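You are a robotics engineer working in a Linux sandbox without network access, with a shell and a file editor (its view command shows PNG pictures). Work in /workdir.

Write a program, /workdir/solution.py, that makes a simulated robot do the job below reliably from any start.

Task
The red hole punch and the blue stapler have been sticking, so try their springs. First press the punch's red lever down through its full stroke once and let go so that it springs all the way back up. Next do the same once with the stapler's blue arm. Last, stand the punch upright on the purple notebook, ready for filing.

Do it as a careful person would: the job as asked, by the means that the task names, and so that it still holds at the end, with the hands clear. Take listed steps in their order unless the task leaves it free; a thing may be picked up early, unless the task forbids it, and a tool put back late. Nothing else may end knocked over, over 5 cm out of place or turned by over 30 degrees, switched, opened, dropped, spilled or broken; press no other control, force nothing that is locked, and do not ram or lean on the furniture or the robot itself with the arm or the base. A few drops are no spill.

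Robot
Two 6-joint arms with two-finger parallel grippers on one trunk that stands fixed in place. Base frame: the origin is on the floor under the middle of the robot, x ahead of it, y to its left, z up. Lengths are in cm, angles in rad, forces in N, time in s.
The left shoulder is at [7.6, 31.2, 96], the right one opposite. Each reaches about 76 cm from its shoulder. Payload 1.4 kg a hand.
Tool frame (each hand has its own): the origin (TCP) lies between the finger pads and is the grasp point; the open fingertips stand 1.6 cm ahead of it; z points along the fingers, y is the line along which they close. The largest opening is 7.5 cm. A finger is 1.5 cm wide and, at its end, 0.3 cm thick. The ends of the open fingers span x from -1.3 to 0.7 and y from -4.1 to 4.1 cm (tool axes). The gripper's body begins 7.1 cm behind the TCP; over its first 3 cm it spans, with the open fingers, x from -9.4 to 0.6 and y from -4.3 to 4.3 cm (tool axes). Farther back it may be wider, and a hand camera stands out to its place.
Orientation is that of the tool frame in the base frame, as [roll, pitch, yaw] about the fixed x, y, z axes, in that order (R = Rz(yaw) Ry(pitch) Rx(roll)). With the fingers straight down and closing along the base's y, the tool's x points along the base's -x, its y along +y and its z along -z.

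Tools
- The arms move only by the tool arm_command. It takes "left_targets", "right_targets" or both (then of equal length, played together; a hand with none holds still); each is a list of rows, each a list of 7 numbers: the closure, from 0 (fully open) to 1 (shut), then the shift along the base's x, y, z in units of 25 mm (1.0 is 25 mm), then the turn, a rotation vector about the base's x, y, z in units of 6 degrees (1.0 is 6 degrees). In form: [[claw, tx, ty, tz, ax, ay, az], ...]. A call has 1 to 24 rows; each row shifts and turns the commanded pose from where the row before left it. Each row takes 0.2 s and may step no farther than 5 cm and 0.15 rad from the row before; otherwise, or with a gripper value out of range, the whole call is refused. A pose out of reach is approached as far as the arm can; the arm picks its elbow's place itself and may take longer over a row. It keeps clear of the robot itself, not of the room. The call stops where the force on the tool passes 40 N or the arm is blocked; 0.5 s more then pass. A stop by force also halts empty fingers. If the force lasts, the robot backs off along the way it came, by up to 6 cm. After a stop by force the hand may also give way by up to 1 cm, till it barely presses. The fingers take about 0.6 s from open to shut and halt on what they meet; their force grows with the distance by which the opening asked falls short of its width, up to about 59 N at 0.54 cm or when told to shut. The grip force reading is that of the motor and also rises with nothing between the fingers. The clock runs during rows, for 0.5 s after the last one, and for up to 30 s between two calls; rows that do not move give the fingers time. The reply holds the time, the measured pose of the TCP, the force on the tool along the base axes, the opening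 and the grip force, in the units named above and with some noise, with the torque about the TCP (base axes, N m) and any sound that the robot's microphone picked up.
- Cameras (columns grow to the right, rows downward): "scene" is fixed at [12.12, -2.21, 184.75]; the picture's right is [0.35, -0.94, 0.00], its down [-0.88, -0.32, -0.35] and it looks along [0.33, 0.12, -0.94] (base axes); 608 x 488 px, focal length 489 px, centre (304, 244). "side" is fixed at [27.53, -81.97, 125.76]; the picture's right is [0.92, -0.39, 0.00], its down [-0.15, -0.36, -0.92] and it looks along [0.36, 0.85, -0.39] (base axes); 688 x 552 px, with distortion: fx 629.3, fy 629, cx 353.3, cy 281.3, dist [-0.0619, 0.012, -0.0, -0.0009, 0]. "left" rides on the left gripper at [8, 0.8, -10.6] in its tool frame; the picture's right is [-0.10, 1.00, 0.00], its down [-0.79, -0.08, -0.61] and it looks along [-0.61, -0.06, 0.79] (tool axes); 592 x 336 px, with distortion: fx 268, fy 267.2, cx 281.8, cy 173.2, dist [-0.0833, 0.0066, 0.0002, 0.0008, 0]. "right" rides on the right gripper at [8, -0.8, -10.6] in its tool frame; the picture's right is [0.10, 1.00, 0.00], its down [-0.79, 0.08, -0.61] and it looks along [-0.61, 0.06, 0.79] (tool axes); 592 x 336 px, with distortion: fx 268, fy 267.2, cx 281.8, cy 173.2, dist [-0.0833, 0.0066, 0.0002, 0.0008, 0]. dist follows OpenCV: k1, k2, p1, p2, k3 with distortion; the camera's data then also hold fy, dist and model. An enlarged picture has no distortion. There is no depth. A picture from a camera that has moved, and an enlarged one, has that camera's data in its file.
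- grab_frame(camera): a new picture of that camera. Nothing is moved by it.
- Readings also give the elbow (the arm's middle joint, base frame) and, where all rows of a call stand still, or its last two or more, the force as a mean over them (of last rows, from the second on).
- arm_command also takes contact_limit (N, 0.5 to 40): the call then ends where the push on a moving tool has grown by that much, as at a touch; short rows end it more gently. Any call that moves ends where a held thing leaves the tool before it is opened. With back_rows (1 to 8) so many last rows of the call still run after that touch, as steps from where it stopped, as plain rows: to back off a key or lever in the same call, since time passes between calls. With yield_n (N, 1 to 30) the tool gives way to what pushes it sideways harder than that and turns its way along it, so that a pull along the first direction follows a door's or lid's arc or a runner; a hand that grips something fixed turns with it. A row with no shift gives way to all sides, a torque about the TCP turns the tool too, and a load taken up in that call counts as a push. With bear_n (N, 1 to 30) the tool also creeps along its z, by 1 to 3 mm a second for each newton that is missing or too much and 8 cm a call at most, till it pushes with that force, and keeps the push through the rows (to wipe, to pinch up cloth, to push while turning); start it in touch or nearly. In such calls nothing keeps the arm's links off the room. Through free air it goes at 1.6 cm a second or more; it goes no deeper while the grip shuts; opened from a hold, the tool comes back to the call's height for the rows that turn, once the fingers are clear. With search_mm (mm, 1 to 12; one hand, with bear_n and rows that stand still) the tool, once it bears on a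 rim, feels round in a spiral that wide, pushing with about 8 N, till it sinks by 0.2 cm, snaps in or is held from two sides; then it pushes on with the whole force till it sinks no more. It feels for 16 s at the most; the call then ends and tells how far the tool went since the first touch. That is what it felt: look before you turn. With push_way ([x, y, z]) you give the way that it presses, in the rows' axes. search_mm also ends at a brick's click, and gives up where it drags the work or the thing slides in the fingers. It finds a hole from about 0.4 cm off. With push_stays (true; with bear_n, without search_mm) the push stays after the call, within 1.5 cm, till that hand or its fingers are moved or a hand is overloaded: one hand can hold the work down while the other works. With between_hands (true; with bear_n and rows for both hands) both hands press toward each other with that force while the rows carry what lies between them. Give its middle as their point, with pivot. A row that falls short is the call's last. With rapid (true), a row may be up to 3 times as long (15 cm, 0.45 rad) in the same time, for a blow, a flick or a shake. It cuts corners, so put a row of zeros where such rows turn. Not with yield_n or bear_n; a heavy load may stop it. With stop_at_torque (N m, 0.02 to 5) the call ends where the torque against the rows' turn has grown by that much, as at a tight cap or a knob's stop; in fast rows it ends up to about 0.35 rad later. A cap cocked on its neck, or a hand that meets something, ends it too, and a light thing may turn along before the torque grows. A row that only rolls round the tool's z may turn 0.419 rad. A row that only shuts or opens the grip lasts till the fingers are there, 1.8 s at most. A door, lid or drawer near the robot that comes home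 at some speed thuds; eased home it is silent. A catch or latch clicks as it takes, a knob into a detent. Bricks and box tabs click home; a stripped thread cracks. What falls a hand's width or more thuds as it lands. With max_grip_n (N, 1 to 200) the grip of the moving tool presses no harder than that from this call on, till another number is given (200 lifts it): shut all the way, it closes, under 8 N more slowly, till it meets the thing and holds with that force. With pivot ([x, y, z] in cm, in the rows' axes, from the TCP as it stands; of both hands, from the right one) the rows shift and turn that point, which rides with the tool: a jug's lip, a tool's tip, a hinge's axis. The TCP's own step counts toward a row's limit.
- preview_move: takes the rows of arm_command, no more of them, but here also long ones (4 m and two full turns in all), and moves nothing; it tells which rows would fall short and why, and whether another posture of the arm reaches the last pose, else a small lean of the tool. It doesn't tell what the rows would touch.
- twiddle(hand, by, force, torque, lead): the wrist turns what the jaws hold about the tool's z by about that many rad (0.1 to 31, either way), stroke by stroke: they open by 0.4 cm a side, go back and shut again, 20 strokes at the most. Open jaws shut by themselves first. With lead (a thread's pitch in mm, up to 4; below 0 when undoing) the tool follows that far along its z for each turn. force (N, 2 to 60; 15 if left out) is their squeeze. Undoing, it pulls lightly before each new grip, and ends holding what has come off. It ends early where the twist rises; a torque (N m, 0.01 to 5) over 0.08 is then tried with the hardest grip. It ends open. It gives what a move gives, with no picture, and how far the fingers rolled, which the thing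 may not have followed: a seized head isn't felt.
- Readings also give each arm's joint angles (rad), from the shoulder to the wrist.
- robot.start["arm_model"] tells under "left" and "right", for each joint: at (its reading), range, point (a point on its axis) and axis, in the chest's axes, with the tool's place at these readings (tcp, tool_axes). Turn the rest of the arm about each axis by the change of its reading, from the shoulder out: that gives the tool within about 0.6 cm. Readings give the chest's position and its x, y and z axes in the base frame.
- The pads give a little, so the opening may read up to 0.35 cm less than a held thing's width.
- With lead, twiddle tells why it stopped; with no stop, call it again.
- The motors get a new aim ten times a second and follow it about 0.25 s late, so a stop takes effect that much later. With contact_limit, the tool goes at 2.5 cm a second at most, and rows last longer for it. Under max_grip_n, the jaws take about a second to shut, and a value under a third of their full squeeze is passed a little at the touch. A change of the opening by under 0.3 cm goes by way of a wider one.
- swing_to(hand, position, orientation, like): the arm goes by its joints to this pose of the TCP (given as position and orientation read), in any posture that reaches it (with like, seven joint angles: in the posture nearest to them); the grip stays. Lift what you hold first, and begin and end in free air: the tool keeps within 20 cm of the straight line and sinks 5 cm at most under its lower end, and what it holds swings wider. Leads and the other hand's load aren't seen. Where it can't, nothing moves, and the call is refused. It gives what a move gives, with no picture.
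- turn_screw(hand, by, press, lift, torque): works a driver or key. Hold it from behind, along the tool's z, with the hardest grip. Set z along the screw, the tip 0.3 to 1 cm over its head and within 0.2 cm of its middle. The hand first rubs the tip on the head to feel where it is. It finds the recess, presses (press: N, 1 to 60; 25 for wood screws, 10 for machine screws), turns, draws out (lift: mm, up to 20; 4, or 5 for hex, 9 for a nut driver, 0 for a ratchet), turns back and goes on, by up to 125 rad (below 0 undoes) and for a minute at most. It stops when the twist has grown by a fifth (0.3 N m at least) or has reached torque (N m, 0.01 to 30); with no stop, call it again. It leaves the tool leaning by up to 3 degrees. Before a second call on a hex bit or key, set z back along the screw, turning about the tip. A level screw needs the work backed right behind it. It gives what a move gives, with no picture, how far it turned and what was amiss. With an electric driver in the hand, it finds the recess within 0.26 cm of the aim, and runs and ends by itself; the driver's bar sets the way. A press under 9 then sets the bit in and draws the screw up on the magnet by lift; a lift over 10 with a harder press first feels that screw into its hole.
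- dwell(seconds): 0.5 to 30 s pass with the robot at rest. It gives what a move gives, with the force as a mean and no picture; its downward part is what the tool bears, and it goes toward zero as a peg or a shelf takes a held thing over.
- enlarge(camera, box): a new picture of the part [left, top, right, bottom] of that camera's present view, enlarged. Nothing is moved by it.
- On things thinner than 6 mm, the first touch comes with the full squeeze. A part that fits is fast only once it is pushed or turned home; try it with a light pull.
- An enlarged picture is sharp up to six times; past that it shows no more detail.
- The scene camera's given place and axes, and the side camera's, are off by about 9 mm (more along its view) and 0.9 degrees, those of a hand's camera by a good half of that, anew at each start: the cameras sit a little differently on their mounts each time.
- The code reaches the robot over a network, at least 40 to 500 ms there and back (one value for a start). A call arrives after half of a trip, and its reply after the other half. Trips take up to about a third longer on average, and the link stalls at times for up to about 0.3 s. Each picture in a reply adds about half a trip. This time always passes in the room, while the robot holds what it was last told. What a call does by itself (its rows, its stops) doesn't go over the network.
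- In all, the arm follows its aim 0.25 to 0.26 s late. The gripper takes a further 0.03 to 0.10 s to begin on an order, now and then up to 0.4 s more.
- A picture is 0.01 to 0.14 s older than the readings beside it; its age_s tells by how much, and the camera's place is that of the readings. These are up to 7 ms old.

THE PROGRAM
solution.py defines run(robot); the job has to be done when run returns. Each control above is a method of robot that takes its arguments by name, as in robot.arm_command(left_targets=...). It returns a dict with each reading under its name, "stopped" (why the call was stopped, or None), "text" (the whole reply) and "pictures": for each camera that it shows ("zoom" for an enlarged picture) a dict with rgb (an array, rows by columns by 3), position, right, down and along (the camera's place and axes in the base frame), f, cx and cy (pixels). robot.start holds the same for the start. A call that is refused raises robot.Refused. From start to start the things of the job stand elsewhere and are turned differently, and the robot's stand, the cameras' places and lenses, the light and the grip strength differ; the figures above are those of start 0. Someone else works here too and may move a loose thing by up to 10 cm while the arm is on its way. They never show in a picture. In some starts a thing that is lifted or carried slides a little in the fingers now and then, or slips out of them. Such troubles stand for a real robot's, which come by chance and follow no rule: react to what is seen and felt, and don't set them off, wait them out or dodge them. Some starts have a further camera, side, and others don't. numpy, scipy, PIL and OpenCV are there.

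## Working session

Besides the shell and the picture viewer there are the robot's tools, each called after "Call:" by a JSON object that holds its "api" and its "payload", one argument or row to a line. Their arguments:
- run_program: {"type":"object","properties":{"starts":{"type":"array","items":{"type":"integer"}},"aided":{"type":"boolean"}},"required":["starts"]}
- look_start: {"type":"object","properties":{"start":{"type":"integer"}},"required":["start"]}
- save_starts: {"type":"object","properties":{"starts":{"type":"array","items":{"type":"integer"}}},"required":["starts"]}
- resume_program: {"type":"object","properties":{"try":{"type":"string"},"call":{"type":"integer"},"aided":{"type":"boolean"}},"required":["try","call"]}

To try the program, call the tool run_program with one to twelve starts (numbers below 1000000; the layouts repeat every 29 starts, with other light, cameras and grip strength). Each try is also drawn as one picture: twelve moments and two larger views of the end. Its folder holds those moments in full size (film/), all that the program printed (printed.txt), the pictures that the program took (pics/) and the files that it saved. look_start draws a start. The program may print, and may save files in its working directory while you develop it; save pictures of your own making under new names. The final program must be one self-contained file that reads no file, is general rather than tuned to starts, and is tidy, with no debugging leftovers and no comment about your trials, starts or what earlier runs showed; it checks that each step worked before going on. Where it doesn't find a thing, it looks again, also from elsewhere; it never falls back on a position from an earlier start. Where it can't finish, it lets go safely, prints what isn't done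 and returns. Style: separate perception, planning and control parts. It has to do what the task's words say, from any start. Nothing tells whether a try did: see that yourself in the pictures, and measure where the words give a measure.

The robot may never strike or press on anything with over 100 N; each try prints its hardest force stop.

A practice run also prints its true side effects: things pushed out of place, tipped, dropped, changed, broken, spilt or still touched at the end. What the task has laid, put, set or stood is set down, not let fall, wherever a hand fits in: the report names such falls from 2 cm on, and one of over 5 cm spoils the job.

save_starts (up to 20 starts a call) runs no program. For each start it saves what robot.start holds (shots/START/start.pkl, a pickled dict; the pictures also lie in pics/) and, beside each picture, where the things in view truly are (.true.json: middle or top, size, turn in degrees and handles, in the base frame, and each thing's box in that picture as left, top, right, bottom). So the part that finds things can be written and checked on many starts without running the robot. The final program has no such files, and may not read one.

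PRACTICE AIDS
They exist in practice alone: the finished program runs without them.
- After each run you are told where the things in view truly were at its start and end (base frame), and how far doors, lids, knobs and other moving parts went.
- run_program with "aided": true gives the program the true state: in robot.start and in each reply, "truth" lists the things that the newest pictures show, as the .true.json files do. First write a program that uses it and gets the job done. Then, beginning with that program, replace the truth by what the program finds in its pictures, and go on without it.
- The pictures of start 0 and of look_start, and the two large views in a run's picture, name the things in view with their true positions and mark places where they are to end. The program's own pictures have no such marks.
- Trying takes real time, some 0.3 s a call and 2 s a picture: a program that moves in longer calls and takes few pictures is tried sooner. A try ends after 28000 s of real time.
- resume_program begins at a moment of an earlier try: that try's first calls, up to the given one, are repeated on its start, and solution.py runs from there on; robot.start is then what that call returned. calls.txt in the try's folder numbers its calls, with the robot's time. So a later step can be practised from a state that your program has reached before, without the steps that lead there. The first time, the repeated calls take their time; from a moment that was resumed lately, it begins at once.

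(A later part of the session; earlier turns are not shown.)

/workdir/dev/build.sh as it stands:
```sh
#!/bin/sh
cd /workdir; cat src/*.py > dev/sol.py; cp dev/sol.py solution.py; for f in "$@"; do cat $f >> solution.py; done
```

Call:
{"api": "run_program", "payload": {
  "starts": [371,381,382,383,384,385,386,387,388,389,390,391],
  "aided": true
}}

```text
start 371: the program ran to its end; ended at 150 s after 102 calls; force stops 0; side effects: none; picture: runs/056_start371/film.png
truly, at the start (base frame, cm): hole punch lever middle [65.3, 29.2, 85.8], turned to -0.0 degrees (shut 0.0, open 16.0); stapler arm middle [64.1, 10.0, 84.1], turned to -0.0 degrees (shut 0.0, open 9.0); hole punch middle [65.4, 28.2, 81.9], turned -173.0 degrees; notebook middle [61.8, -22.0, 80.6], turned -82.0 degrees; sponge middle [63.7, -40.0, 81.6]; mug middle [65.7, -3.0, 84.7], turned 150.0 degrees; spray bottle middle [81.7, -38.0, 93.5], turned -90.0 degrees; stapler middle [64.0, 10.0, 81.6], turned 0.0 degrees; spray bottle trigger middle [81.7, -34.3, 102.5], turned to -0.0 degrees (shut 0.0, open 20.0)
truly, at the end (base frame, cm): hole punch lever middle [59.8, -20.8, 87.1], turned to -0.0 degrees (shut 0.0, open 16.0); stapler arm middle [64.1, 10.0, 84.1], turned to -0.0 degrees (shut 0.0, open 9.0); hole punch middle [59.8, -21.8, 83.2], turned 180.0 degrees; notebook middle [61.8, -22.0, 80.6], turned -82.0 degrees
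truly, parts that move: hole punch lever turns from 0 (shut) to 16 (open) degrees: -0 at the start, -0 to 16 on the way, -0 at the end; stapler arm turns from 0 (shut) to 9 (open) degrees: -0 at the start, -0 to 9 on the way, -0 at the end; spray bottle trigger turns from 0 (shut) to 20 (open) degrees: -0 at the start, -0 to -0 on the way, -0 at the end; top sideboard drawer slides from 0 (shut) to 308 (open) mm: 0 at the start, 0 to 0 on the way, 0 at the end
Done.

start 381: the program ran to its end; ended at 176 s after 103 calls; force stops 0; side effects: none; picture: runs/056_start381/film.png
truly, at the start (base frame, cm): hole punch lever middle [56.3, 24.2, 85.8], turned to -0.0 degrees (shut 0.0, open 16.0); stapler arm middle [59.1, 10.0, 84.1], turned to -0.0 degrees (shut 0.0, open 9.0); hole punch middle [56.1, 25.2, 81.9], turned 10.0 degrees; notebook middle [58.5, -21.6, 80.6], turned 106.0 degrees; sponge middle [58.7, -40.0, 81.6]; mug middle [60.7, -3.0, 84.7], turned 150.0 degrees; spray bottle middle [76.7, -38.0, 93.5], turned -90.0 degrees; spray bottle trigger middle [76.7, -34.3, 102.5], turned to -0.0 degrees (shut 0.0, open 20.0); tumbler middle [78.7, -10.0, 84.6], turned 0.0 degrees
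truly, at the end (base frame, cm): hole punch lever middle [56.6, -21.9, 87.1], turned to -0.0 degrees (shut 0.0, open 16.0); stapler arm middle [59.1, 10.0, 84.1], turned to -0.0 degrees (shut 0.0, open 9.0); hole punch middle [57.7, -21.8, 83.2], turned -81.0 degrees; notebook middle [58.5, -21.6, 80.6], turned 106.0 degrees; sponge middle [58.7, -40.0, 81.6]
truly, parts that move: hole punch lever turns from 0 (shut) to 16 (open) degrees: -0 at the start, -0 to 16 on the way, -0 at the end; stapler arm turns from 0 (shut) to 9 (open) degrees: -0 at the start, -0 to 9 on the way, -0 at the end; spray bottle trigger turns from 0 (shut) to 20 (open) degrees: -0 at the start, -0 to -0 on the way, -0 at the end; top sideboard drawer slides from 0 (shut) to 308 (open) mm: 0 at the start, 0 to 0 on the way, 0 at the end
Done.

start 382: the program ran to its end; ended at 164 s after 103 calls; force stops 0; side effects: none; picture: runs/056_start382/film.png
truly, at the start (base frame, cm): hole punch lever middle [61.0, 32.4, 85.8], turned to -0.0 degrees (shut 0.0, open 16.0); stapler arm middle [64.1, 15.0, 84.1], turned to -0.0 degrees (shut 0.0, open 9.0); hole punch middle [61.5, 31.5, 81.9], turned -152.0 degrees; notebook middle [61.0, -16.8, 80.6], turned -79.0 degrees; sponge middle [63.7, -35.0, 81.6]; mug middle [65.7, 2.0, 84.7], turned 150.0 degrees; spray bottle middle [81.7, -33.0, 93.5], turned -90.0 degrees; stapler middle [64.0, 15.0, 81.6], turned 0.0 degrees; spray bottle trigger middle [81.7, -29.3, 102.5], turned to -0.0 degrees (shut 0.0, open 20.0)
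truly, at the end (base frame, cm): hole punch lever middle [61.6, -15.6, 87.1], turned to -0.0 degrees (shut 0.0, open 16.0); stapler arm middle [64.1, 15.0, 84.1], turned to -0.0 degrees (shut 0.0, open 9.0); hole punch middle [61.8, -16.6, 83.2], turned -171.0 degrees; notebook middle [61.0, -16.8, 80.6], turned -79.0 degrees
truly, parts that move: hole punch lever turns from 0 (shut) to 16 (open) degrees: -0 at the start, -0 to 16 on the way, -0 at the end; stapler arm turns from 0 (shut) to 9 (open) degrees: -0 at the start, -0 to 9 on the way, -0 at the end; spray bottle trigger turns from 0 (shut) to 20 (open) degrees: -0 at the start, -0 to -0 on the way, -0 at the end; top sideboard drawer slides from 0 (shut) to 308 (open) mm: 0 at the start, 0 to 0 on the way, 0 at the end
Done.

start 383: the program ran to its end; ended at 149 s after 101 calls; force stops 0; side effects: none; picture: runs/056_start383/film.png
truly, at the start (base frame, cm): hole punch lever middle [52.0, 18.6, 85.8], turned to -0.0 degrees (shut 0.0, open 16.0); stapler arm middle [59.1, 5.0, 84.1], turned to -0.0 degrees (shut 0.0, open 9.0); hole punch middle [52.0, 19.6, 81.9], turned -1.0 degrees; notebook middle [59.6, -24.7, 80.6], turned 85.0 degrees; sponge middle [58.7, -45.0, 81.6]; mug middle [60.7, -8.0, 84.7], turned 150.0 degrees; spray bottle middle [76.7, -43.0, 93.5], turned -90.0 degrees; spray bottle trigger middle [76.7, -39.3, 102.5], turned to -0.0 degrees (shut 0.0, open 20.0); stapler middle [59.0, 5.0, 81.6], turned 0.0 degrees; tumbler middle [78.7, -15.0, 84.6], turned 0.0 degrees
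truly, at the end (base frame, cm): hole punch lever middle [59.5, -25.0, 87.1], turned to -0.0 degrees (shut 0.0, open 16.0); stapler arm middle [59.1, 5.0, 84.1], turned to -0.0 degrees (shut 0.0, open 9.0); hole punch middle [59.5, -23.9, 83.2], turned -3.0 degrees; notebook middle [59.7, -24.7, 80.6], turned 85.0 degrees; sponge middle [58.7, -45.0, 81.6]
truly, parts that move: hole punch lever turns from 0 (shut) to 16 (open) degrees: -0 at the start, -0 to 16 on the way, -0 at the end; stapler arm turns from 0 (shut) to 9 (open) degrees: -0 at the start, -0 to 9 on the way, -0 at the end; spray bottle trigger turns from 0 (shut) to 20 (open) degrees: -0 at the start, -0 to -0 on the way, -0 at the end; top sideboard drawer slides from 0 (shut) to 308 (open) mm: 0 at the start, 0 to 0 on the way, 0 at the end
Done.

start 384: the program ran to its end; ended at 206 s after 134 calls; force stops 0; side effects: none; picture: runs/056_start384/film.png
truly, at the start (base frame, cm): hole punch lever middle [68.3, 25.0, 85.8], turned to -0.0 degrees (shut 0.0, open 16.0); stapler arm middle [64.1, 5.0, 84.1], turned to -0.0 degrees (shut 0.0, open 9.0); hole punch middle [69.2, 24.6, 81.9], turned -115.0 degrees; notebook middle [66.0, -27.0, 80.6], turned 0.0 degrees; sponge middle [63.7, -45.0, 81.6]; mug middle [65.7, -8.0, 84.7], turned 150.0 degrees; spray bottle middle [81.7, -43.0, 93.5], turned -90.0 degrees; stapler middle [64.0, 5.0, 81.6], turned 0.0 degrees
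truly, at the end (base frame, cm): hole punch lever middle [64.8, -26.5, 87.1], turned to -0.0 degrees (shut 0.0, open 16.0); stapler arm middle [64.1, 5.0, 84.1], turned to -0.0 degrees (shut 0.0, open 9.0); hole punch middle [65.9, -26.7, 83.2], turned -100.0 degrees; notebook middle [66.0, -27.0, 80.6], turned 0.0 degrees
truly, parts that move: hole punch lever turns from 0 (shut) to 16 (open) degrees: -0 at the start, -0 to 16 on the way, -0 at the end; stapler arm turns from 0 (shut) to 9 (open) degrees: -0 at the start, -0 to 9 on the way, -0 at the end; spray bottle trigger turns from 0 (shut) to 20 (open) degrees: -0 at the start, -0 to -0 on the way, -0 at the end; top sideboard drawer slides from 0 (shut) to 308 (open) mm: 0 at the start, 0 to 0 on the way, 0 at the end
Done.

start 385: the program ran to its end; ended at 134 s after 99 calls; force stops 0; side effects: none; picture: runs/056_start385/film.png
truly, at the start (base frame, cm): hole punch lever middle [62.5, 26.8, 85.8], turned to -0.0 degrees (shut 0.0, open 16.0); stapler arm middle [59.1, 10.0, 84.1], turned to -0.0 degrees (shut 0.0, open 9.0); hole punch middle [63.4, 27.3, 81.9], turned -61.0 degrees; notebook middle [55.2, -22.3, 80.6], turned 102.0 degrees; sponge middle [58.7, -40.0, 81.6]; mug middle [60.7, -3.0, 84.7], turned 150.0 degrees; spray bottle middle [76.7, -38.0, 93.5], turned -90.0 degrees; spray bottle trigger middle [76.7, -34.3, 102.5], turned to -0.0 degrees (shut 0.0, open 20.0); stapler middle [59.0, 10.0, 81.6], turned 0.0 degrees; tumbler middle [78.7, -10.0, 84.6], turned 0.0 degrees
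truly, at the end (base frame, cm): hole punch lever middle [54.0, -21.8, 87.1], turned to -0.0 degrees (shut 0.0, open 16.0); stapler arm middle [59.1, 10.0, 84.1], turned to -0.0 degrees (shut 0.0, open 9.0); hole punch middle [55.0, -22.0, 83.2], turned -104.0 degrees; notebook middle [55.2, -22.3, 80.6], turned 102.0 degrees; sponge middle [58.7, -40.0, 81.6]
truly, parts that move: hole punch lever turns from 0 (shut) to 16 (open) degrees: -0 at the start, -0 to 16 on the way, -0 at the end; stapler arm turns from 0 (shut) to 9 (open) degrees: -0 at the start, -0 to 9 on the way, -0 at the end; spray bottle trigger turns from 0 (shut) to 20 (open) degrees: -0 at the start, -0 to -0 on the way, -0 at the end; top sideboard drawer slides from 0 (shut) to 308 (open) mm: 0 at the start, 0 to 0 on the way, 0 at the end
Done.

start 386: the program ran to its end; ended at 161 s after 98 calls; force stops 0; side effects: none; picture: runs/056_start386/film.png
truly, at the start (base frame, cm): hole punch lever middle [60.0, 26.5, 85.8], turned to -0.0 degrees (shut 0.0, open 16.0); stapler arm middle [64.1, 15.0, 84.1], turned to -0.0 degrees (shut 0.0, open 9.0); hole punch middle [60.9, 27.0, 81.9], turned -59.0 degrees; notebook middle [59.7, -18.8, 80.6], turned -83.0 degrees; sponge middle [63.7, -35.0, 81.6]; mug middle [65.7, 2.0, 84.7], turned 150.0 degrees; spray bottle middle [81.7, -33.0, 93.5], turned -90.0 degrees; stapler middle [64.0, 15.0, 81.6], turned 0.0 degrees; spray bottle trigger middle [81.7, -29.3, 102.5], turned to -0.0 degrees (shut 0.0, open 20.0)
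truly, at the end (base frame, cm): hole punch lever middle [58.8, -18.4, 87.1], turned to -0.0 degrees (shut 0.0, open 16.0); stapler arm middle [64.1, 15.0, 84.1], turned to -0.0 degrees (shut 0.0, open 9.0); hole punch middle [59.8, -18.4, 83.2], turned -91.0 degrees; notebook middle [59.9, -19.0, 80.6], turned -83.0 degrees
truly, parts that move: hole punch lever turns from 0 (shut) to 16 (open) degrees: -0 at the start, -0 to 16 on the way, -0 at the end; stapler arm turns from 0 (shut) to 9 (open) degrees: -0 at the start, -0 to 9 on the way, -0 at the end; spray bottle trigger turns from 0 (shut) to 20 (open) degrees: -0 at the start, -0 to -0 on the way, -0 at the end; top sideboard drawer slides from 0 (shut) to 308 (open) mm: 0 at the start, 0 to 0 on the way, 0 at the end
Done.

start 387: the program ran to its end; ended at 198 s after 136 calls; force stops 0; side effects: none; picture: runs/056_start387/film.png
truly, at the start (base frame, cm): hole punch lever middle [66.6, 16.7, 85.8], turned to -0.0 degrees (shut 0.0, open 16.0); stapler arm middle [59.1, 5.0, 84.1], turned to -0.0 degrees (shut 0.0, open 9.0); hole punch middle [66.7, 17.7, 81.9], turned -7.0 degrees; notebook middle [59.8, -25.1, 80.6], turned 100.0 degrees; mug middle [60.7, -8.0, 84.7], turned 150.0 degrees
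truly, at the end (base frame, cm): hole punch lever middle [58.5, -25.4, 87.1], turned to -0.0 degrees (shut 0.0, open 16.0); stapler arm middle [59.1, 5.0, 84.1], turned to -0.0 degrees (shut 0.0, open 9.0); hole punch middle [59.5, -25.2, 83.2], turned -78.0 degrees; notebook middle [59.8, -25.1, 80.6], turned 100.0 degrees; sponge middle [58.7, -45.0, 81.6]
truly, parts that move: hole punch lever turns from 0 (shut) to 16 (open) degrees: -0 at the start, -0 to 16 on the way, -0 at the end; stapler arm turns from 0 (shut) to 9 (open) degrees: -0 at the start, -0 to 9 on the way, -0 at the end; top sideboard drawer slides from 0 (shut) to 308 (open) mm: 0 at the start, 0 to 0 on the way, 0 at the end; spray bottle trigger turns from 0 (shut) to 20 (open) degrees: -0 at the start, -0 to -0 on the way, -0 at the end
Done.

start 388: the program ran to its end; ended at 145 s after 94 calls; force stops 0; side effects: none; picture: runs/056_start388/film.png
truly, at the start (base frame, cm): hole punch lever middle [58.0, 25.2, 85.8], turned to -0.0 degrees (shut 0.0, open 16.0); stapler arm middle [64.1, 10.0, 84.1], turned to -0.0 degrees (shut 0.0, open 9.0); hole punch middle [59.0, 24.9, 81.9], turned -109.0 degrees; notebook middle [62.8, -21.2, 80.6], turned -90.0 degrees; sponge middle [63.7, -40.0, 81.6]; mug middle [65.7, -3.0, 84.7], turned 150.0 degrees; spray bottle middle [81.7, -38.0, 93.5], turned -90.0 degrees; spray bottle trigger middle [81.7, -34.3, 102.5], turned to -0.0 degrees (shut 0.0, open 20.0)
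truly, at the end (base frame, cm): hole punch lever middle [61.0, -21.1, 87.1], turned to -0.0 degrees (shut 0.0, open 16.0); stapler arm middle [64.1, 10.0, 84.1], turned to -0.0 degrees (shut 0.0, open 9.0); hole punch middle [62.0, -21.4, 83.2], turned -108.0 degrees; notebook middle [62.8, -21.2, 80.6], turned -90.0 degrees
truly, parts that move: hole punch lever turns from 0 (shut) to 16 (open) degrees: -0 at the start, -0 to 16 on the way, -0 at the end; stapler arm turns from 0 (shut) to 9 (open) degrees: -0 at the start, -0 to 9 on the way, -0 at the end; spray bottle trigger turns from 0 (shut) to 20 (open) degrees: -0 at the start, -0 to -0 on the way, -0 at the end; top sideboard drawer slides from 0 (shut) to 308 (open) mm: 0 at the start, 0 to 0 on the way, 0 at the end
Done.

start 389: the program ran to its end; ended at 146 s after 96 calls; force stops 0; side effects: none; picture: runs/056_start389/film.png
truly, at the start (base frame, cm): hole punch lever middle [51.6, 25.4, 85.8], turned to -0.0 degrees (shut 0.0, open 16.0); stapler arm middle [59.1, 10.0, 84.1], turned to -0.0 degrees (shut 0.0, open 9.0); hole punch middle [51.4, 24.4, 81.9], turned 169.0 degrees; notebook middle [58.0, -22.8, 80.6], turned 98.0 degrees; sponge middle [58.7, -40.0, 81.6]; mug middle [60.7, -3.0, 84.7], turned 150.0 degrees; spray bottle middle [76.7, -38.0, 93.5], turned -90.0 degrees; spray bottle trigger middle [76.7, -34.3, 102.5], turned to -0.0 degrees (shut 0.0, open 20.0); tumbler middle [78.7, -10.0, 84.6], turned 0.0 degrees
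truly, at the end (base frame, cm): hole punch lever middle [58.6, -19.5, 87.1], turned to -0.0 degrees (shut 0.0, open 16.0); stapler arm middle [59.1, 10.0, 84.1], turned to -0.0 degrees (shut 0.0, open 9.0); hole punch middle [58.7, -20.5, 83.2], turned -174.0 degrees; notebook middle [58.0, -22.8, 80.6], turned 98.0 degrees; sponge middle [58.7, -40.0, 81.6]
truly, parts that move: hole punch lever turns from 0 (shut) to 16 (open) degrees: -0 at the start, -0 to 16 on the way, -0 at the end; stapler arm turns from 0 (shut) to 9 (open) degrees: -0 at the start, -0 to 9 on the way, -0 at the end; spray bottle trigger turns from 0 (shut) to 20 (open) degrees: -0 at the start, -0 to -0 on the way, -0 at the end; top sideboard drawer slides from 0 (shut) to 308 (open) mm: 0 at the start, 0 to 0 on the way, 0 at the end
Done.

start 390: the program ran to its end; ended at 160 s after 102 calls; force stops 0; side effects: none; picture: runs/056_start390/film.png
truly, at the start (base frame, cm): hole punch lever middle [53.3, 20.4, 85.8], turned to -0.0 degrees (shut 0.0, open 16.0); stapler arm middle [59.1, 10.0, 84.1], turned to -0.0 degrees (shut 0.0, open 9.0); hole punch middle [54.3, 20.7, 81.9], turned -71.0 degrees; notebook middle [58.6, -19.4, 80.6], turned -87.0 degrees; sponge middle [58.7, -40.0, 81.6]; mug middle [60.7, -3.0, 84.7], turned 150.0 degrees; spray bottle middle [76.7, -38.0, 93.5], turned -90.0 degrees; spray bottle trigger middle [76.7, -34.3, 102.5], turned to -0.0 degrees (shut 0.0, open 20.0); tumbler middle [78.7, -10.0, 84.6], turned 0.0 degrees
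truly, at the end (base frame, cm): hole punch lever middle [56.9, -20.5, 87.1], turned to -0.0 degrees (shut 0.0, open 16.0); stapler arm middle [59.1, 10.0, 84.1], turned to -0.0 degrees (shut 0.0, open 9.0); hole punch middle [57.9, -20.5, 83.2], turned -90.0 degrees; notebook middle [58.6, -19.4, 80.6], turned -86.0 degrees; sponge middle [58.7, -40.0, 81.6]
truly, parts that move: hole punch lever turns from 0 (shut) to 16 (open) degrees: -0 at the start, -0 to 16 on the way, -0 at the end; stapler arm turns from 0 (shut) to 9 (open) degrees: -0 at the start, -0 to 9 on the way, -0 at the end; spray bottle trigger turns from 0 (shut) to 20 (open) degrees: -0 at the start, -0 to -0 on the way, -0 at the end; top sideboard drawer slides from 0 (shut) to 308 (open) mm: 0 at the start, 0 to 0 on the way, 0 at the end
Done.

start 391: the program ran to its end; ended at 170 s after 98 calls; force stops 0; side effects: none; picture: runs/056_start391/film.png
truly, at the start (base frame, cm): hole punch lever middle [58.0, 27.6, 85.8], turned to -0.0 degrees (shut 0.0, open 16.0); stapler arm middle [59.1, 10.0, 84.1], turned to -0.0 degrees (shut 0.0, open 9.0); hole punch middle [58.4, 28.5, 81.9], turned -24.0 degrees; notebook middle [57.9, -20.7, 80.6], turned 92.0 degrees; sponge middle [58.7, -40.0, 81.6]; mug middle [60.7, -3.0, 84.7], turned 150.0 degrees; spray bottle middle [76.7, -38.0, 93.5], turned -90.0 degrees; spray bottle trigger middle [76.7, -34.3, 102.5], turned to -0.0 degrees (shut 0.0, open 20.0); stapler middle [59.0, 10.0, 81.6], turned 0.0 degrees; tumbler middle [78.7, -10.0, 84.6], turned 0.0 degrees
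truly, at the end (base frame, cm): hole punch lever middle [57.0, -20.8, 87.1], turned to -0.0 degrees (shut 0.0, open 16.0); stapler arm middle [59.1, 10.0, 84.1], turned to -0.0 degrees (shut 0.0, open 9.0); hole punch middle [58.1, -20.6, 83.2], turned -80.0 degrees; notebook middle [57.9, -20.7, 80.6], turned 92.0 degrees; sponge middle [58.7, -40.0, 81.6]
truly, parts that move: hole punch lever turns from 0 (shut) to 16 (open) degrees: -0 at the start, -0 to 16 on the way, -0 at the end; stapler arm turns from 0 (shut) to 9 (open) degrees: -0 at the start, -0 to 9 on the way, -0 at the end; spray bottle trigger turns from 0 (shut) to 20 (open) degrees: -0 at the start, -0 to -0 on the way, -0 at the end; top sideboard drawer slides from 0 (shut) to 308 (open) mm: 0 at the start, 0 to 0 on the way, 0 at the end
Done.
```

```bash
cd /workdir && sh dev/build.sh && python3 dev/lint.py && cp solution.py dev/final_v12.py && rm -rf dev/src_v12 && cp -r src dev/src_v12 && md5sum solution.py && grep -nE "open\(|pickle|truth|TODO|start [0-9]" solution.py; awk 'length>120' solution.py | wc -l; diff dev/final_v11.py solution.py; ls runs | sed 's/.*start//' | sort -n | uniq | tail -3
```

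```text
unused ['_', '__getitem__', '__init__', '__setitem__', 'run']
undefined []
1620 lines 
a68c3fd76b5c33dbfcbd5dd122849888  solution.py
0
579c579,580
< WRIST_LEAN, MOST_LAG, SHOULDER_LIFT = 14 * DEG, 14 * DEG, 12 * DEG
---
> WRIST_LEAN, MOST_LAG = 14 * DEG, 14 * DEG
> SPARE_FORCE = 5.0
658,659c659,660
<     def lifted(self, tool):
<         """Where the hand gets from this pose when the shoulder alone lifts the arm a little."""
---
>     def lifted(self, tool, lift):
>         """Where the hand gets from this pose when the shoulder alone lifts the arm by this angle."""
661c662
<         angles[1] -= SHOULDER_LIFT
---
>         angles[1] -= lift
872c873,874
<         if cost == np.inf or kinematics.solve(kinematics.pushing(low, thing.shape.press_force + 5)[None])[1] < 0:
---
>         hardest = thing.shape.press_force + SPARE_FORCE
>         if cost == np.inf or kinematics.solve(kinematics.pushing(low, hardest)[None])[1] < 0:
1039a1042
> SHOULDER_LIFTS = np.radians([12, 9, 6])
1143a1147
>         The robot also stops when the pads close up on a thing that turns between them, taking it for lost.
1152a1157,1158
>             if stopped and "left the tool" in stopped and self.holds:
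>                 return False
1189,1193c1195,1197
<     def swing(self, goal):
<         """Go by the joints to a pose in free air. The hand dips on such a way, so over the top it first goes high."""
<         self.parked, self.skew = False, np.zeros(3)
<         above = [self.kinematics.lifted(end) for end in (self.pose, goal) if end[0, 3] > WORK_AREA[0, 0]]
<         for station in [*above, goal]:
---
>     def swing_to_first(self, stations):
>         """Go by the joints to the first of these poses that the robot finds a way to."""
>         for station in stations:
1195,1197c1199,1204
<             stopped = self.rig.call("swing_to", hand=self.side, position=station[:3, 3].tolist(),
<                                     orientation=Rotation.from_matrix(station[:3, :3]).as_euler("xyz").tolist(),
<                                     like=np.insert(angles, 2, 0).tolist())["stopped"]
---
>             try:
>                 stopped = self.rig.call("swing_to", hand=self.side, position=station[:3, 3].tolist(),
>                                         orientation=Rotation.from_matrix(station[:3, :3]).as_euler("xyz").tolist(),
>                                         like=np.insert(angles, 2, 0).tolist())["stopped"]
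>             except Setback:
>                 continue
1200a1208,1217
>             return
>         raise Setback(f"the {self.side} arm finds no way there")
> 
>     def swing(self, goal):
>         """Go by the joints to a pose in free air. The hand dips on such a way, so over the top it first goes high."""
>         self.parked, self.skew = False, np.zeros(3)
>         for end in (self.pose, goal):
>             if end[0, 3] > WORK_AREA[0, 0]:
>                 self.swing_to_first(self.kinematics.lifted(end, lift) for lift in SHOULDER_LIFTS)
>         self.swing_to_first([goal])
1233c1250
<         """Creep down till the fingertips are about to meet this point, keeping right above it."""
---
>         """Creep down, keeping right above this point, till the fingertips are at it or bear on something near it."""
1242c1259,1260
<         raise Setback(f"the {self.side} hand met something on its way down")
---
>         if self.tip[2] - point[2] > 2.0:
>             raise Setback(f"the {self.side} hand met something on its way down")
1244,1247c1262,1268
<     def bear_down(self, least, most):
<         """Push down harder and harder till the fingertips stand still under the full force, yielding at each step."""
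<         rotation, force = self.pose[:3, :3], least
<         for _ in range(30):
---
>     def bear_down(self, force, enough):
>         """Push down harder and harder, yielding at each step, till the fingertips stay put under enough force.
> 
>         The push goes on after one jolt that stops the arm.
>         """
>         rotation, still, stops = self.pose[:3, :3], 0, 0
>         while force <= enough + SPARE_FORCE:
1249,1250c1270,1276
<             if not self.steer([self.kinematics.pushing(pose(rotation, before - rotation @ FINGERTIP), force)]):
<                 raise Setback(f"the {self.side} arm stalled in its push")
---
>             command = self.kinematics.pushing(pose(rotation, before - rotation @ FINGERTIP), force)
>             try:
>                 stops += not self.steer([command])
>             except Setback:
>                 stops += 1
>             if stops > 1:
>                 raise Setback(f"the {self.side} arm was stopped in its push")
1253c1279,1280
<             if force >= most and sunk < 0.12:
---
>             still = still + 1 if sunk < 0.15 else 0
>             if force >= enough and still > 1:
1255c1282
<             force = min(force + (2.5 if sunk < 0.3 else 1.0), most)
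---
>             force += 2.5 if sunk < 0.3 else 1.0
1390,1391c1417,1418
<             for least, most in ((4, shape.press_force), (shape.press_force, shape.press_force + 6)):
<                 for _ in arm.bear_down(least, most):
---
>             for first, enough in ((4, shape.press_force), (shape.press_force, shape.press_force + 3)):
>                 for _ in arm.bear_down(first, enough):
389
390
391
```

Call:
{"api": "run_program", "payload": {
  "starts": [392,393,394,395,396,397,398,399,400,401,402,403]
}}

```text
start 392: the program ran to its end; ended at 167 s after 101 calls; force stops 0; side effects: none; picture: runs/057_start392/film.png
truly, at the start (base frame, cm): hole punch lever middle [56.7, 21.9, 85.8], turned to -0.0 degrees (shut 0.0, open 16.0); stapler arm middle [59.1, 5.0, 84.1], turned to -0.0 degrees (shut 0.0, open 9.0); hole punch middle [57.7, 22.0, 81.9], turned -85.0 degrees; notebook middle [57.5, -26.7, 80.6], turned 102.0 degrees; sponge middle [58.7, -45.0, 81.6]; mug middle [60.7, -8.0, 84.7], turned 150.0 degrees; spray bottle middle [76.7, -43.0, 93.5], turned -90.0 degrees; spray bottle trigger middle [76.7, -39.3, 102.5], turned to -0.0 degrees (shut 0.0, open 20.0); stapler middle [59.0, 5.0, 81.6], turned 0.0 degrees; tumbler middle [78.7, -15.0, 84.6], turned 0.0 degrees
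truly, at the end (base frame, cm): hole punch lever middle [57.1, -26.2, 87.1], turned to -0.0 degrees (shut 0.0, open 16.0); stapler arm middle [59.1, 5.0, 84.1], turned to -0.0 degrees (shut 0.0, open 9.0); hole punch middle [58.1, -26.0, 83.2], turned -77.0 degrees; notebook middle [57.6, -26.7, 80.6], turned 102.0 degrees; sponge middle [58.7, -45.0, 81.6]
truly, parts that move: hole punch lever turns from 0 (shut) to 16 (open) degrees: -0 at the start, -0 to 16 on the way, -0 at the end; stapler arm turns from 0 (shut) to 9 (open) degrees: -0 at the start, -0 to 9 on the way, -0 at the end; spray bottle trigger turns from 0 (shut) to 20 (open) degrees: -0 at the start, -0 to -0 on the way, -0 at the end; top sideboard drawer slides from 0 (shut) to 308 (open) mm: 0 at the start, 0 to 0 on the way, 0 at the end; right sideboard door turns from 0 (shut) to 108 (open) degrees: 0 at the start, 0 to 0 on the way, 0 at the end
Done.

start 393: the program ran to its end; ended at 145 s after 95 calls; force stops 0; side effects: none; picture: runs/057_start393/film.png
truly, at the start (base frame, cm): hole punch lever middle [60.6, 20.4, 85.8], turned to -0.0 degrees (shut 0.0, open 16.0); stapler arm middle [59.1, 5.0, 84.1], turned to -0.0 degrees (shut 0.0, open 9.0); hole punch middle [61.4, 21.0, 81.9], turned -54.0 degrees; notebook middle [61.0, -27.0, 80.6], turned 0.0 degrees; sponge middle [58.7, -45.0, 81.6]; mug middle [60.7, -8.0, 84.7], turned 150.0 degrees; spray bottle middle [76.7, -43.0, 93.5], turned -90.0 degrees; spray bottle trigger middle [76.7, -39.3, 102.5], turned to -0.0 degrees (shut 0.0, open 20.0); stapler middle [59.0, 5.0, 81.6], turned 0.0 degrees; tumbler middle [78.7, -15.0, 84.6], turned 0.0 degrees
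truly, at the end (base frame, cm): hole punch lever middle [59.6, -26.8, 87.1], turned to -0.0 degrees (shut 0.0, open 16.0); stapler arm middle [59.1, 5.0, 84.1], turned to -0.0 degrees (shut 0.0, open 9.0); hole punch middle [60.6, -27.0, 83.2], turned -101.0 degrees; notebook middle [61.0, -27.0, 80.6], turned 0.0 degrees; sponge middle [58.7, -45.0, 81.6]
truly, parts that move: hole punch lever turns from 0 (shut) to 16 (open) degrees: -0 at the start, -0 to 16 on the way, -0 at the end; stapler arm turns from 0 (shut) to 9 (open) degrees: -0 at the start, -0 to 9 on the way, -0 at the end; spray bottle trigger turns from 0 (shut) to 20 (open) degrees: -0 at the start, -0 to -0 on the way, -0 at the end; top sideboard drawer slides from 0 (shut) to 308 (open) mm: 0 at the start, 0 to 0 on the way, 0 at the end
Done.

start 394: the program ran to its end; ended at 142 s after 98 calls; force stops 0; side effects: none; picture: runs/057_start394/film.png
truly, at the start (base frame, cm): hole punch lever middle [64.8, 29.9, 85.8], turned to -0.0 degrees (shut 0.0, open 16.0); stapler arm middle [59.1, 15.0, 84.1], turned to -0.0 degrees (shut 0.0, open 9.0); hole punch middle [65.7, 30.5, 81.9], turned -55.0 degrees; notebook middle [59.1, -17.0, 80.6], turned -67.0 degrees; sponge middle [58.7, -35.0, 81.6]; spray bottle middle [76.7, -33.0, 93.5], turned -90.0 degrees; stapler middle [59.0, 15.0, 81.6], turned 0.0 degrees; mug middle [60.7, 2.0, 84.7], turned 150.0 degrees; spray bottle trigger middle [76.7, -29.3, 102.5], turned to -0.0 degrees (shut 0.0, open 20.0)
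truly, at the end (base frame, cm): hole punch lever middle [57.2, -17.0, 87.1], turned to -0.0 degrees (shut 0.0, open 16.0); stapler arm middle [59.1, 15.0, 84.1], turned to -0.0 degrees (shut 0.0, open 9.0); hole punch middle [58.2, -16.6, 83.2], turned -68.0 degrees; notebook middle [59.1, -17.0, 80.6], turned -67.0 degrees; sponge middle [58.7, -35.0, 81.6]
truly, parts that move: hole punch lever turns from 0 (shut) to 16 (open) degrees: -0 at the start, -0 to 16 on the way, -0 at the end; stapler arm turns from 0 (shut) to 9 (open) degrees: -0 at the start, -0 to 9 on the way, -0 at the end; spray bottle trigger turns from 0 (shut) to 20 (open) degrees: -0 at the start, -0 to -0 on the way, -0 at the end; top sideboard drawer slides from 0 (shut) to 308 (open) mm: 0 at the start, 0 to 0 on the way, 0 at the end
Done.

start 395: the program ran to its end; ended at 135 s after 97 calls; force stops 0; side effects: none; picture: runs/057_start395/film.png
truly, at the start (base frame, cm): hole punch lever middle [60.5, 24.6, 85.8], turned to -0.0 degrees (shut 0.0, open 16.0); stapler arm middle [59.1, 5.0, 84.1], turned to -0.0 degrees (shut 0.0, open 9.0); hole punch middle [61.3, 24.0, 81.9], turned -126.0 degrees; notebook middle [61.5, -24.2, 80.6], turned -94.0 degrees; sponge middle [58.7, -45.0, 81.6]; mug middle [60.7, -8.0, 84.7], turned 150.0 degrees; spray bottle middle [76.7, -43.0, 93.5], turned -90.0 degrees; spray bottle trigger middle [76.7, -39.3, 102.5], turned to -0.0 degrees (shut 0.0, open 20.0); stapler middle [59.0, 5.0, 81.6], turned 0.0 degrees; tumbler middle [78.7, -15.0, 84.6], turned 0.0 degrees
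truly, at the end (base frame, cm): hole punch lever middle [62.1, -22.6, 87.1], turned to -0.0 degrees (shut 0.0, open 16.0); stapler arm middle [59.1, 5.0, 84.1], turned to -0.0 degrees (shut 0.0, open 9.0); hole punch middle [62.2, -23.6, 83.2], turned -173.0 degrees; notebook middle [61.6, -24.2, 80.6], turned -94.0 degrees; sponge middle [58.7, -45.0, 81.6]
truly, parts that move: hole punch lever turns from 0 (shut) to 16 (open) degrees: -0 at the start, -0 to 16 on the way, -0 at the end; stapler arm turns from 0 (shut) to 9 (open) degrees: -0 at the start, -0 to 9 on the way, -0 at the end; spray bottle trigger turns from 0 (shut) to 20 (open) degrees: -0 at the start, -0 to -0 on the way, -0 at the end; top sideboard drawer slides from 0 (shut) to 308 (open) mm: 0 at the start, 0 to 0 on the way, 0 at the end
Done.

start 396: the program ran to its end; ended at 137 s after 101 calls; force stops 0; side effects: none; picture: runs/057_start396/film.png
truly, at the start (base frame, cm): hole punch lever middle [55.6, 24.0, 85.8], turned to -0.0 degrees (shut 0.0, open 16.0); stapler arm middle [59.1, 5.0, 84.1], turned to -0.0 degrees (shut 0.0, open 9.0); hole punch middle [55.5, 25.0, 81.9], turned 8.0 degrees; notebook middle [61.0, -27.0, 80.6], turned 0.0 degrees; sponge middle [58.7, -45.0, 81.6]; mug middle [60.7, -8.0, 84.7], turned 150.0 degrees; spray bottle middle [76.7, -43.0, 93.5], turned -90.0 degrees; spray bottle trigger middle [76.7, -39.3, 102.5], turned to -0.0 degrees (shut 0.0, open 20.0); stapler middle [59.0, 5.0, 81.6], turned 0.0 degrees; tumbler middle [78.7, -15.0, 84.6], turned 0.0 degrees
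truly, at the end (base frame, cm): hole punch lever middle [60.8, -27.3, 87.1], turned to -0.0 degrees (shut 0.0, open 16.0); stapler arm middle [59.1, 5.0, 84.1], turned to -0.0 degrees (shut 0.0, open 9.0); hole punch middle [61.8, -27.3, 83.2], turned -93.0 degrees; notebook middle [61.1, -27.0, 80.6], turned 0.0 degrees; sponge middle [58.7, -45.0, 81.6]
truly, parts that move: hole punch lever turns from 0 (shut) to 16 (open) degrees: -0 at the start, -0 to 16 on the way, -0 at the end; stapler arm turns from 0 (shut) to 9 (open) degrees: -0 at the start, -0 to 9 on the way, -0 at the end; spray bottle trigger turns from 0 (shut) to 20 (open) degrees: -0 at the start, -0 to -0 on the way, -0 at the end; top sideboard drawer slides from 0 (shut) to 308 (open) mm: 0 at the start, 0 to 0 on the way, 0 at the end
Done.

start 397: the program ran to its end; ended at 239 s after 150 calls; force stops 0; side effects: none; picture: runs/057_start397/film.png
truly, at the start (base frame, cm): hole punch lever middle [63.3, 23.9, 85.8], turned to -0.0 degrees (shut 0.0, open 16.0); stapler arm middle [59.1, 10.0, 84.1], turned to -0.0 degrees (shut 0.0, open 9.0); hole punch middle [63.2, 24.9, 81.9], turned 4.0 degrees; notebook middle [61.0, -22.0, 80.6], turned 0.0 degrees; sponge middle [58.7, -40.0, 81.6]; mug middle [60.7, -3.0, 84.7], turned 150.0 degrees; spray bottle middle [76.7, -38.0, 93.5], turned -90.0 degrees; spray bottle trigger middle [76.7, -34.3, 102.5], turned to -0.0 degrees (shut 0.0, open 20.0); tumbler middle [78.7, -10.0, 84.6], turned 0.0 degrees
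truly, at the end (base frame, cm): hole punch lever middle [60.0, -22.2, 87.1], turned to -0.0 degrees (shut 0.0, open 16.0); stapler arm middle [59.1, 10.0, 84.1], turned to -0.0 degrees (shut 0.0, open 9.0); hole punch middle [61.0, -22.2, 83.2], turned -91.0 degrees; notebook middle [61.0, -22.0, 80.6], turned 0.0 degrees; sponge middle [58.7, -40.0, 81.6]
truly, parts that move: hole punch lever turns from 0 (shut) to 16 (open) degrees: -0 at the start, -0 to 16 on the way, -0 at the end; stapler arm turns from 0 (shut) to 9 (open) degrees: -0 at the start, -0 to 9 on the way, -0 at the end; spray bottle trigger turns from 0 (shut) to 20 (open) degrees: -0 at the start, -0 to -0 on the way, -0 at the end; top sideboard drawer slides from 0 (shut) to 308 (open) mm: 0 at the start, 0 to 0 on the way, 0 at the end
Trying again: the hole punch does not stand as it did
Done.

start 398: the program ran to its end; ended at 239 s after 135 calls; force stops 0; side effects: none; picture: runs/057_start398/film.png
truly, at the start (base frame, cm): hole punch lever middle [65.0, 26.0, 85.8], turned to -0.0 degrees (shut 0.0, open 16.0); stapler arm middle [59.1, 10.0, 84.1], turned to -0.0 degrees (shut 0.0, open 9.0); hole punch middle [64.8, 25.0, 81.9], turned 170.0 degrees; notebook middle [55.7, -24.5, 80.6], turned 89.0 degrees; sponge middle [58.7, -40.0, 81.6]; mug middle [60.7, -3.0, 84.7], turned 150.0 degrees; spray bottle middle [76.7, -38.0, 93.5], turned -90.0 degrees; spray bottle trigger middle [76.7, -34.3, 102.5], turned to -0.0 degrees (shut 0.0, open 20.0); tumbler middle [78.7, -10.0, 84.6], turned 0.0 degrees
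truly, at the end (base frame, cm): hole punch lever middle [55.1, -23.0, 87.1], turned to -0.0 degrees (shut 0.0, open 16.0); stapler arm middle [59.1, 10.0, 84.1], turned to -0.0 degrees (shut 0.0, open 9.0); hole punch middle [55.1, -24.1, 83.2], turned -180.0 degrees; notebook middle [55.7, -24.5, 80.6], turned 89.0 degrees; sponge middle [58.7, -40.0, 81.6]
truly, parts that move: hole punch lever turns from 0 (shut) to 16 (open) degrees: -0 at the start, -0 to 16 on the way, -0 at the end; stapler arm turns from 0 (shut) to 9 (open) degrees: -0 at the start, -0 to 9 on the way, -0 at the end; spray bottle trigger turns from 0 (shut) to 20 (open) degrees: -0 at the start, -0 to -0 on the way, -0 at the end; top sideboard drawer slides from 0 (shut) to 308 (open) mm: 0 at the start, 0 to 0 on the way, 0 at the end
Done.

start 399: the program ran to its end; ended at 147 s after 94 calls; force stops 0; side effects: none; picture: runs/057_start399/film.png
truly, at the start (base frame, cm): hole punch lever middle [65.2, 27.8, 85.8], turned to -0.0 degrees (shut 0.0, open 16.0); stapler arm middle [59.1, 10.0, 84.1], turned to -0.0 degrees (shut 0.0, open 9.0); hole punch middle [64.6, 28.6, 81.9], turned 35.0 degrees; notebook middle [61.0, -22.0, 80.6], turned 0.0 degrees; sponge middle [58.7, -40.0, 81.6]; mug middle [60.7, -3.0, 84.7], turned 150.0 degrees; spray bottle middle [76.7, -38.0, 93.5], turned -90.0 degrees; spray bottle trigger middle [76.7, -34.3, 102.5], turned to -0.0 degrees (shut 0.0, open 20.0); stapler middle [59.0, 10.0, 81.6], turned 0.0 degrees; tumbler middle [78.7, -10.0, 84.6], turned 0.0 degrees
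truly, at the end (base frame, cm): hole punch lever middle [60.1, -22.3, 87.1], turned to -0.0 degrees (shut 0.0, open 16.0); stapler arm middle [59.1, 10.0, 84.1], turned to -0.0 degrees (shut 0.0, open 9.0); hole punch middle [60.9, -21.7, 83.2], turned -53.0 degrees; notebook middle [61.0, -22.0, 80.6], turned 0.0 degrees; sponge middle [58.7, -40.0, 81.6]
truly, parts that move: hole punch lever turns from 0 (shut) to 16 (open) degrees: -0 at the start, -0 to 16 on the way, -0 at the end; stapler arm turns from 0 (shut) to 9 (open) degrees: -0 at the start, -0 to 9 on the way, -0 at the end; spray bottle trigger turns from 0 (shut) to 20 (open) degrees: -0 at the start, -0 to -0 on the way, -0 at the end; top sideboard drawer slides from 0 (shut) to 308 (open) mm: 0 at the start, 0 to 0 on the way, 0 at the end
Done.

start 400: the program ran to its end; ended at 153 s after 99 calls; force stops 0; side effects: none; picture: runs/057_start400/film.png
truly, at the start (base frame, cm): hole punch lever middle [65.3, 29.2, 85.8], turned to -0.0 degrees (shut 0.0, open 16.0); stapler arm middle [64.1, 10.0, 84.1], turned to -0.0 degrees (shut 0.0, open 9.0); hole punch middle [65.4, 28.2, 81.9], turned -173.0 degrees; notebook middle [61.8, -22.0, 80.6], turned -82.0 degrees; sponge middle [63.7, -40.0, 81.6]; mug middle [65.7, -3.0, 84.7], turned 150.0 degrees; spray bottle middle [81.7, -38.0, 93.5], turned -90.0 degrees; spray bottle trigger middle [81.7, -34.3, 102.5], turned to -0.0 degrees (shut 0.0, open 20.0)
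truly, at the end (base frame, cm): hole punch lever middle [59.9, -21.0, 87.1], turned to -0.0 degrees (shut 0.0, open 16.0); stapler arm middle [64.1, 10.0, 84.1], turned to -0.0 degrees (shut 0.0, open 9.0); hole punch middle [59.8, -22.1, 83.2], turned 179.0 degrees; notebook middle [61.8, -22.0, 80.6], turned -82.0 degrees
truly, parts that move: hole punch lever turns from 0 (shut) to 16 (open) degrees: -0 at the start, -0 to 16 on the way, -0 at the end; stapler arm turns from 0 (shut) to 9 (open) degrees: -0 at the start, -0 to 9 on the way, -0 at the end; spray bottle trigger turns from 0 (shut) to 20 (open) degrees: -0 at the start, -0 to -0 on the way, -0 at the end; top sideboard drawer slides from 0 (shut) to 308 (open) mm: 0 at the start, 0 to 0 on the way, 0 at the end
Done.

start 401: the program ran to its end; ended at 179 s after 115 calls; force stops 0; side effects: none; picture: runs/057_start401/film.png
truly, at the start (base frame, cm): hole punch lever middle [61.0, 28.4, 85.8], turned to -0.0 degrees (shut 0.0, open 16.0); stapler arm middle [64.1, 10.0, 84.1], turned to -0.0 degrees (shut 0.0, open 9.0); hole punch middle [60.5, 29.3, 81.9], turned 30.0 degrees; notebook middle [62.3, -22.4, 80.6], turned 104.0 degrees; sponge middle [63.7, -40.0, 81.6]; mug middle [65.7, -3.0, 84.7], turned 150.0 degrees; spray bottle middle [81.7, -38.0, 93.5], turned -90.0 degrees; spray bottle trigger middle [81.7, -34.3, 102.5], turned to -0.0 degrees (shut 0.0, open 20.0)
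truly, at the end (base frame, cm): hole punch lever middle [60.7, -24.1, 87.1], turned to -0.0 degrees (shut 0.0, open 16.0); stapler arm middle [64.1, 10.0, 84.1], turned to -0.0 degrees (shut 0.0, open 9.0); hole punch middle [61.7, -23.8, 83.2], turned -74.0 degrees; notebook middle [62.3, -22.4, 80.6], turned 104.0 degrees
truly, parts that move: hole punch lever turns from 0 (shut) to 16 (open) degrees: -0 at the start, -0 to 16 on the way, -0 at the end; stapler arm turns from 0 (shut) to 9 (open) degrees: -0 at the start, -0 to 9 on the way, -0 at the end; spray bottle trigger turns from 0 (shut) to 20 (open) degrees: -0 at the start, -0 to -0 on the way, -0 at the end; top sideboard drawer slides from 0 (shut) to 308 (open) mm: 0 at the start, 0 to 0 on the way, 0 at the end
Trying again: the hole punch does not stand as it did
Trying again: the hole punch does not stand as it did
Done.

start 402: the program ran to its end; ended at 167 s after 98 calls; force stops 0; side effects: none; picture: runs/057_start402/film.png
truly, at the start (base frame, cm): hole punch lever middle [53.7, 22.9, 85.8], turned to -0.0 degrees (shut 0.0, open 16.0); stapler arm middle [59.1, 10.0, 84.1], turned to -0.0 degrees (shut 0.0, open 9.0); hole punch middle [54.7, 22.7, 81.9], turned -103.0 degrees; notebook middle [62.6, -22.2, 80.6], turned 90.0 degrees; sponge middle [58.7, -40.0, 81.6]; mug middle [60.7, -3.0, 84.7], turned 150.0 degrees; spray bottle middle [76.7, -38.0, 93.5], turned -90.0 degrees; spray bottle trigger middle [76.7, -34.3, 102.5], turned to -0.0 degrees (shut 0.0, open 20.0); tumbler middle [78.7, -10.0, 84.6], turned 0.0 degrees
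truly, at the end (base frame, cm): hole punch lever middle [60.7, -22.0, 87.1], turned to -0.0 degrees (shut 0.0, open 16.0); stapler arm middle [59.1, 10.0, 84.1], turned to -0.0 degrees (shut 0.0, open 9.0); hole punch middle [61.7, -21.9, 83.2], turned -84.0 degrees; notebook middle [62.6, -22.2, 80.6], turned 90.0 degrees
truly, parts that move: hole punch lever turns from 0 (shut) to 16 (open) degrees: -0 at the start, -0 to 16 on the way, -0 at the end; stapler arm turns from 0 (shut) to 9 (open) degrees: -0 at the start, -0 to 9 on the way, -0 at the end; spray bottle trigger turns from 0 (shut) to 20 (open) degrees: -0 at the start, -0 to -0 on the way, -0 at the end; top sideboard drawer slides from 0 (shut) to 308 (open) mm: 0 at the start, 0 to 0 on the way, 0 at the end
Done.

start 403: the program ran to its end; ended at 169 s after 118 calls; force stops 0; side effects: none; picture: runs/057_start403/film.png
truly, at the start (base frame, cm): hole punch lever middle [61.3, 26.8, 85.8], turned to -0.0 degrees (shut 0.0, open 16.0); stapler arm middle [59.1, 10.0, 84.1], turned to -0.0 degrees (shut 0.0, open 9.0); hole punch middle [61.6, 25.8, 81.9], turned -161.0 degrees; notebook middle [61.0, -22.0, 80.6], turned 0.0 degrees; sponge middle [58.7, -40.0, 81.6]; mug middle [60.7, -3.0, 84.7], turned 150.0 degrees; spray bottle middle [76.7, -38.0, 93.5], turned -90.0 degrees; spray bottle trigger middle [76.7, -34.3, 102.5], turned to -0.0 degrees (shut 0.0, open 20.0); tumbler middle [78.7, -10.0, 84.6], turned 0.0 degrees
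truly, at the end (base frame, cm): hole punch lever middle [61.1, -19.9, 87.1], turned to -0.0 degrees (shut 0.0, open 16.0); stapler arm middle [59.1, 10.0, 84.1], turned to -0.0 degrees (shut 0.0, open 9.0); hole punch middle [61.0, -21.0, 83.2], turned 177.0 degrees; notebook middle [61.0, -22.0, 80.6], turned 0.0 degrees; sponge middle [58.7, -40.0, 81.6]
truly, parts that move: hole punch lever turns from 0 (shut) to 16 (open) degrees: -0 at the start, -0 to 16 on the way, -0 at the end; stapler arm turns from 0 (shut) to 9 (open) degrees: -0 at the start, -0 to 9 on the way, -0 at the end; spray bottle trigger turns from 0 (shut) to 20 (open) degrees: -0 at the start, -0 to -0 on the way, -0 at the end; top sideboard drawer slides from 0 (shut) to 308 (open) mm: 0 at the start, 0 to 0 on the way, 0 at the end
Trying again: the hole punch does not stand as it did
Done.
```

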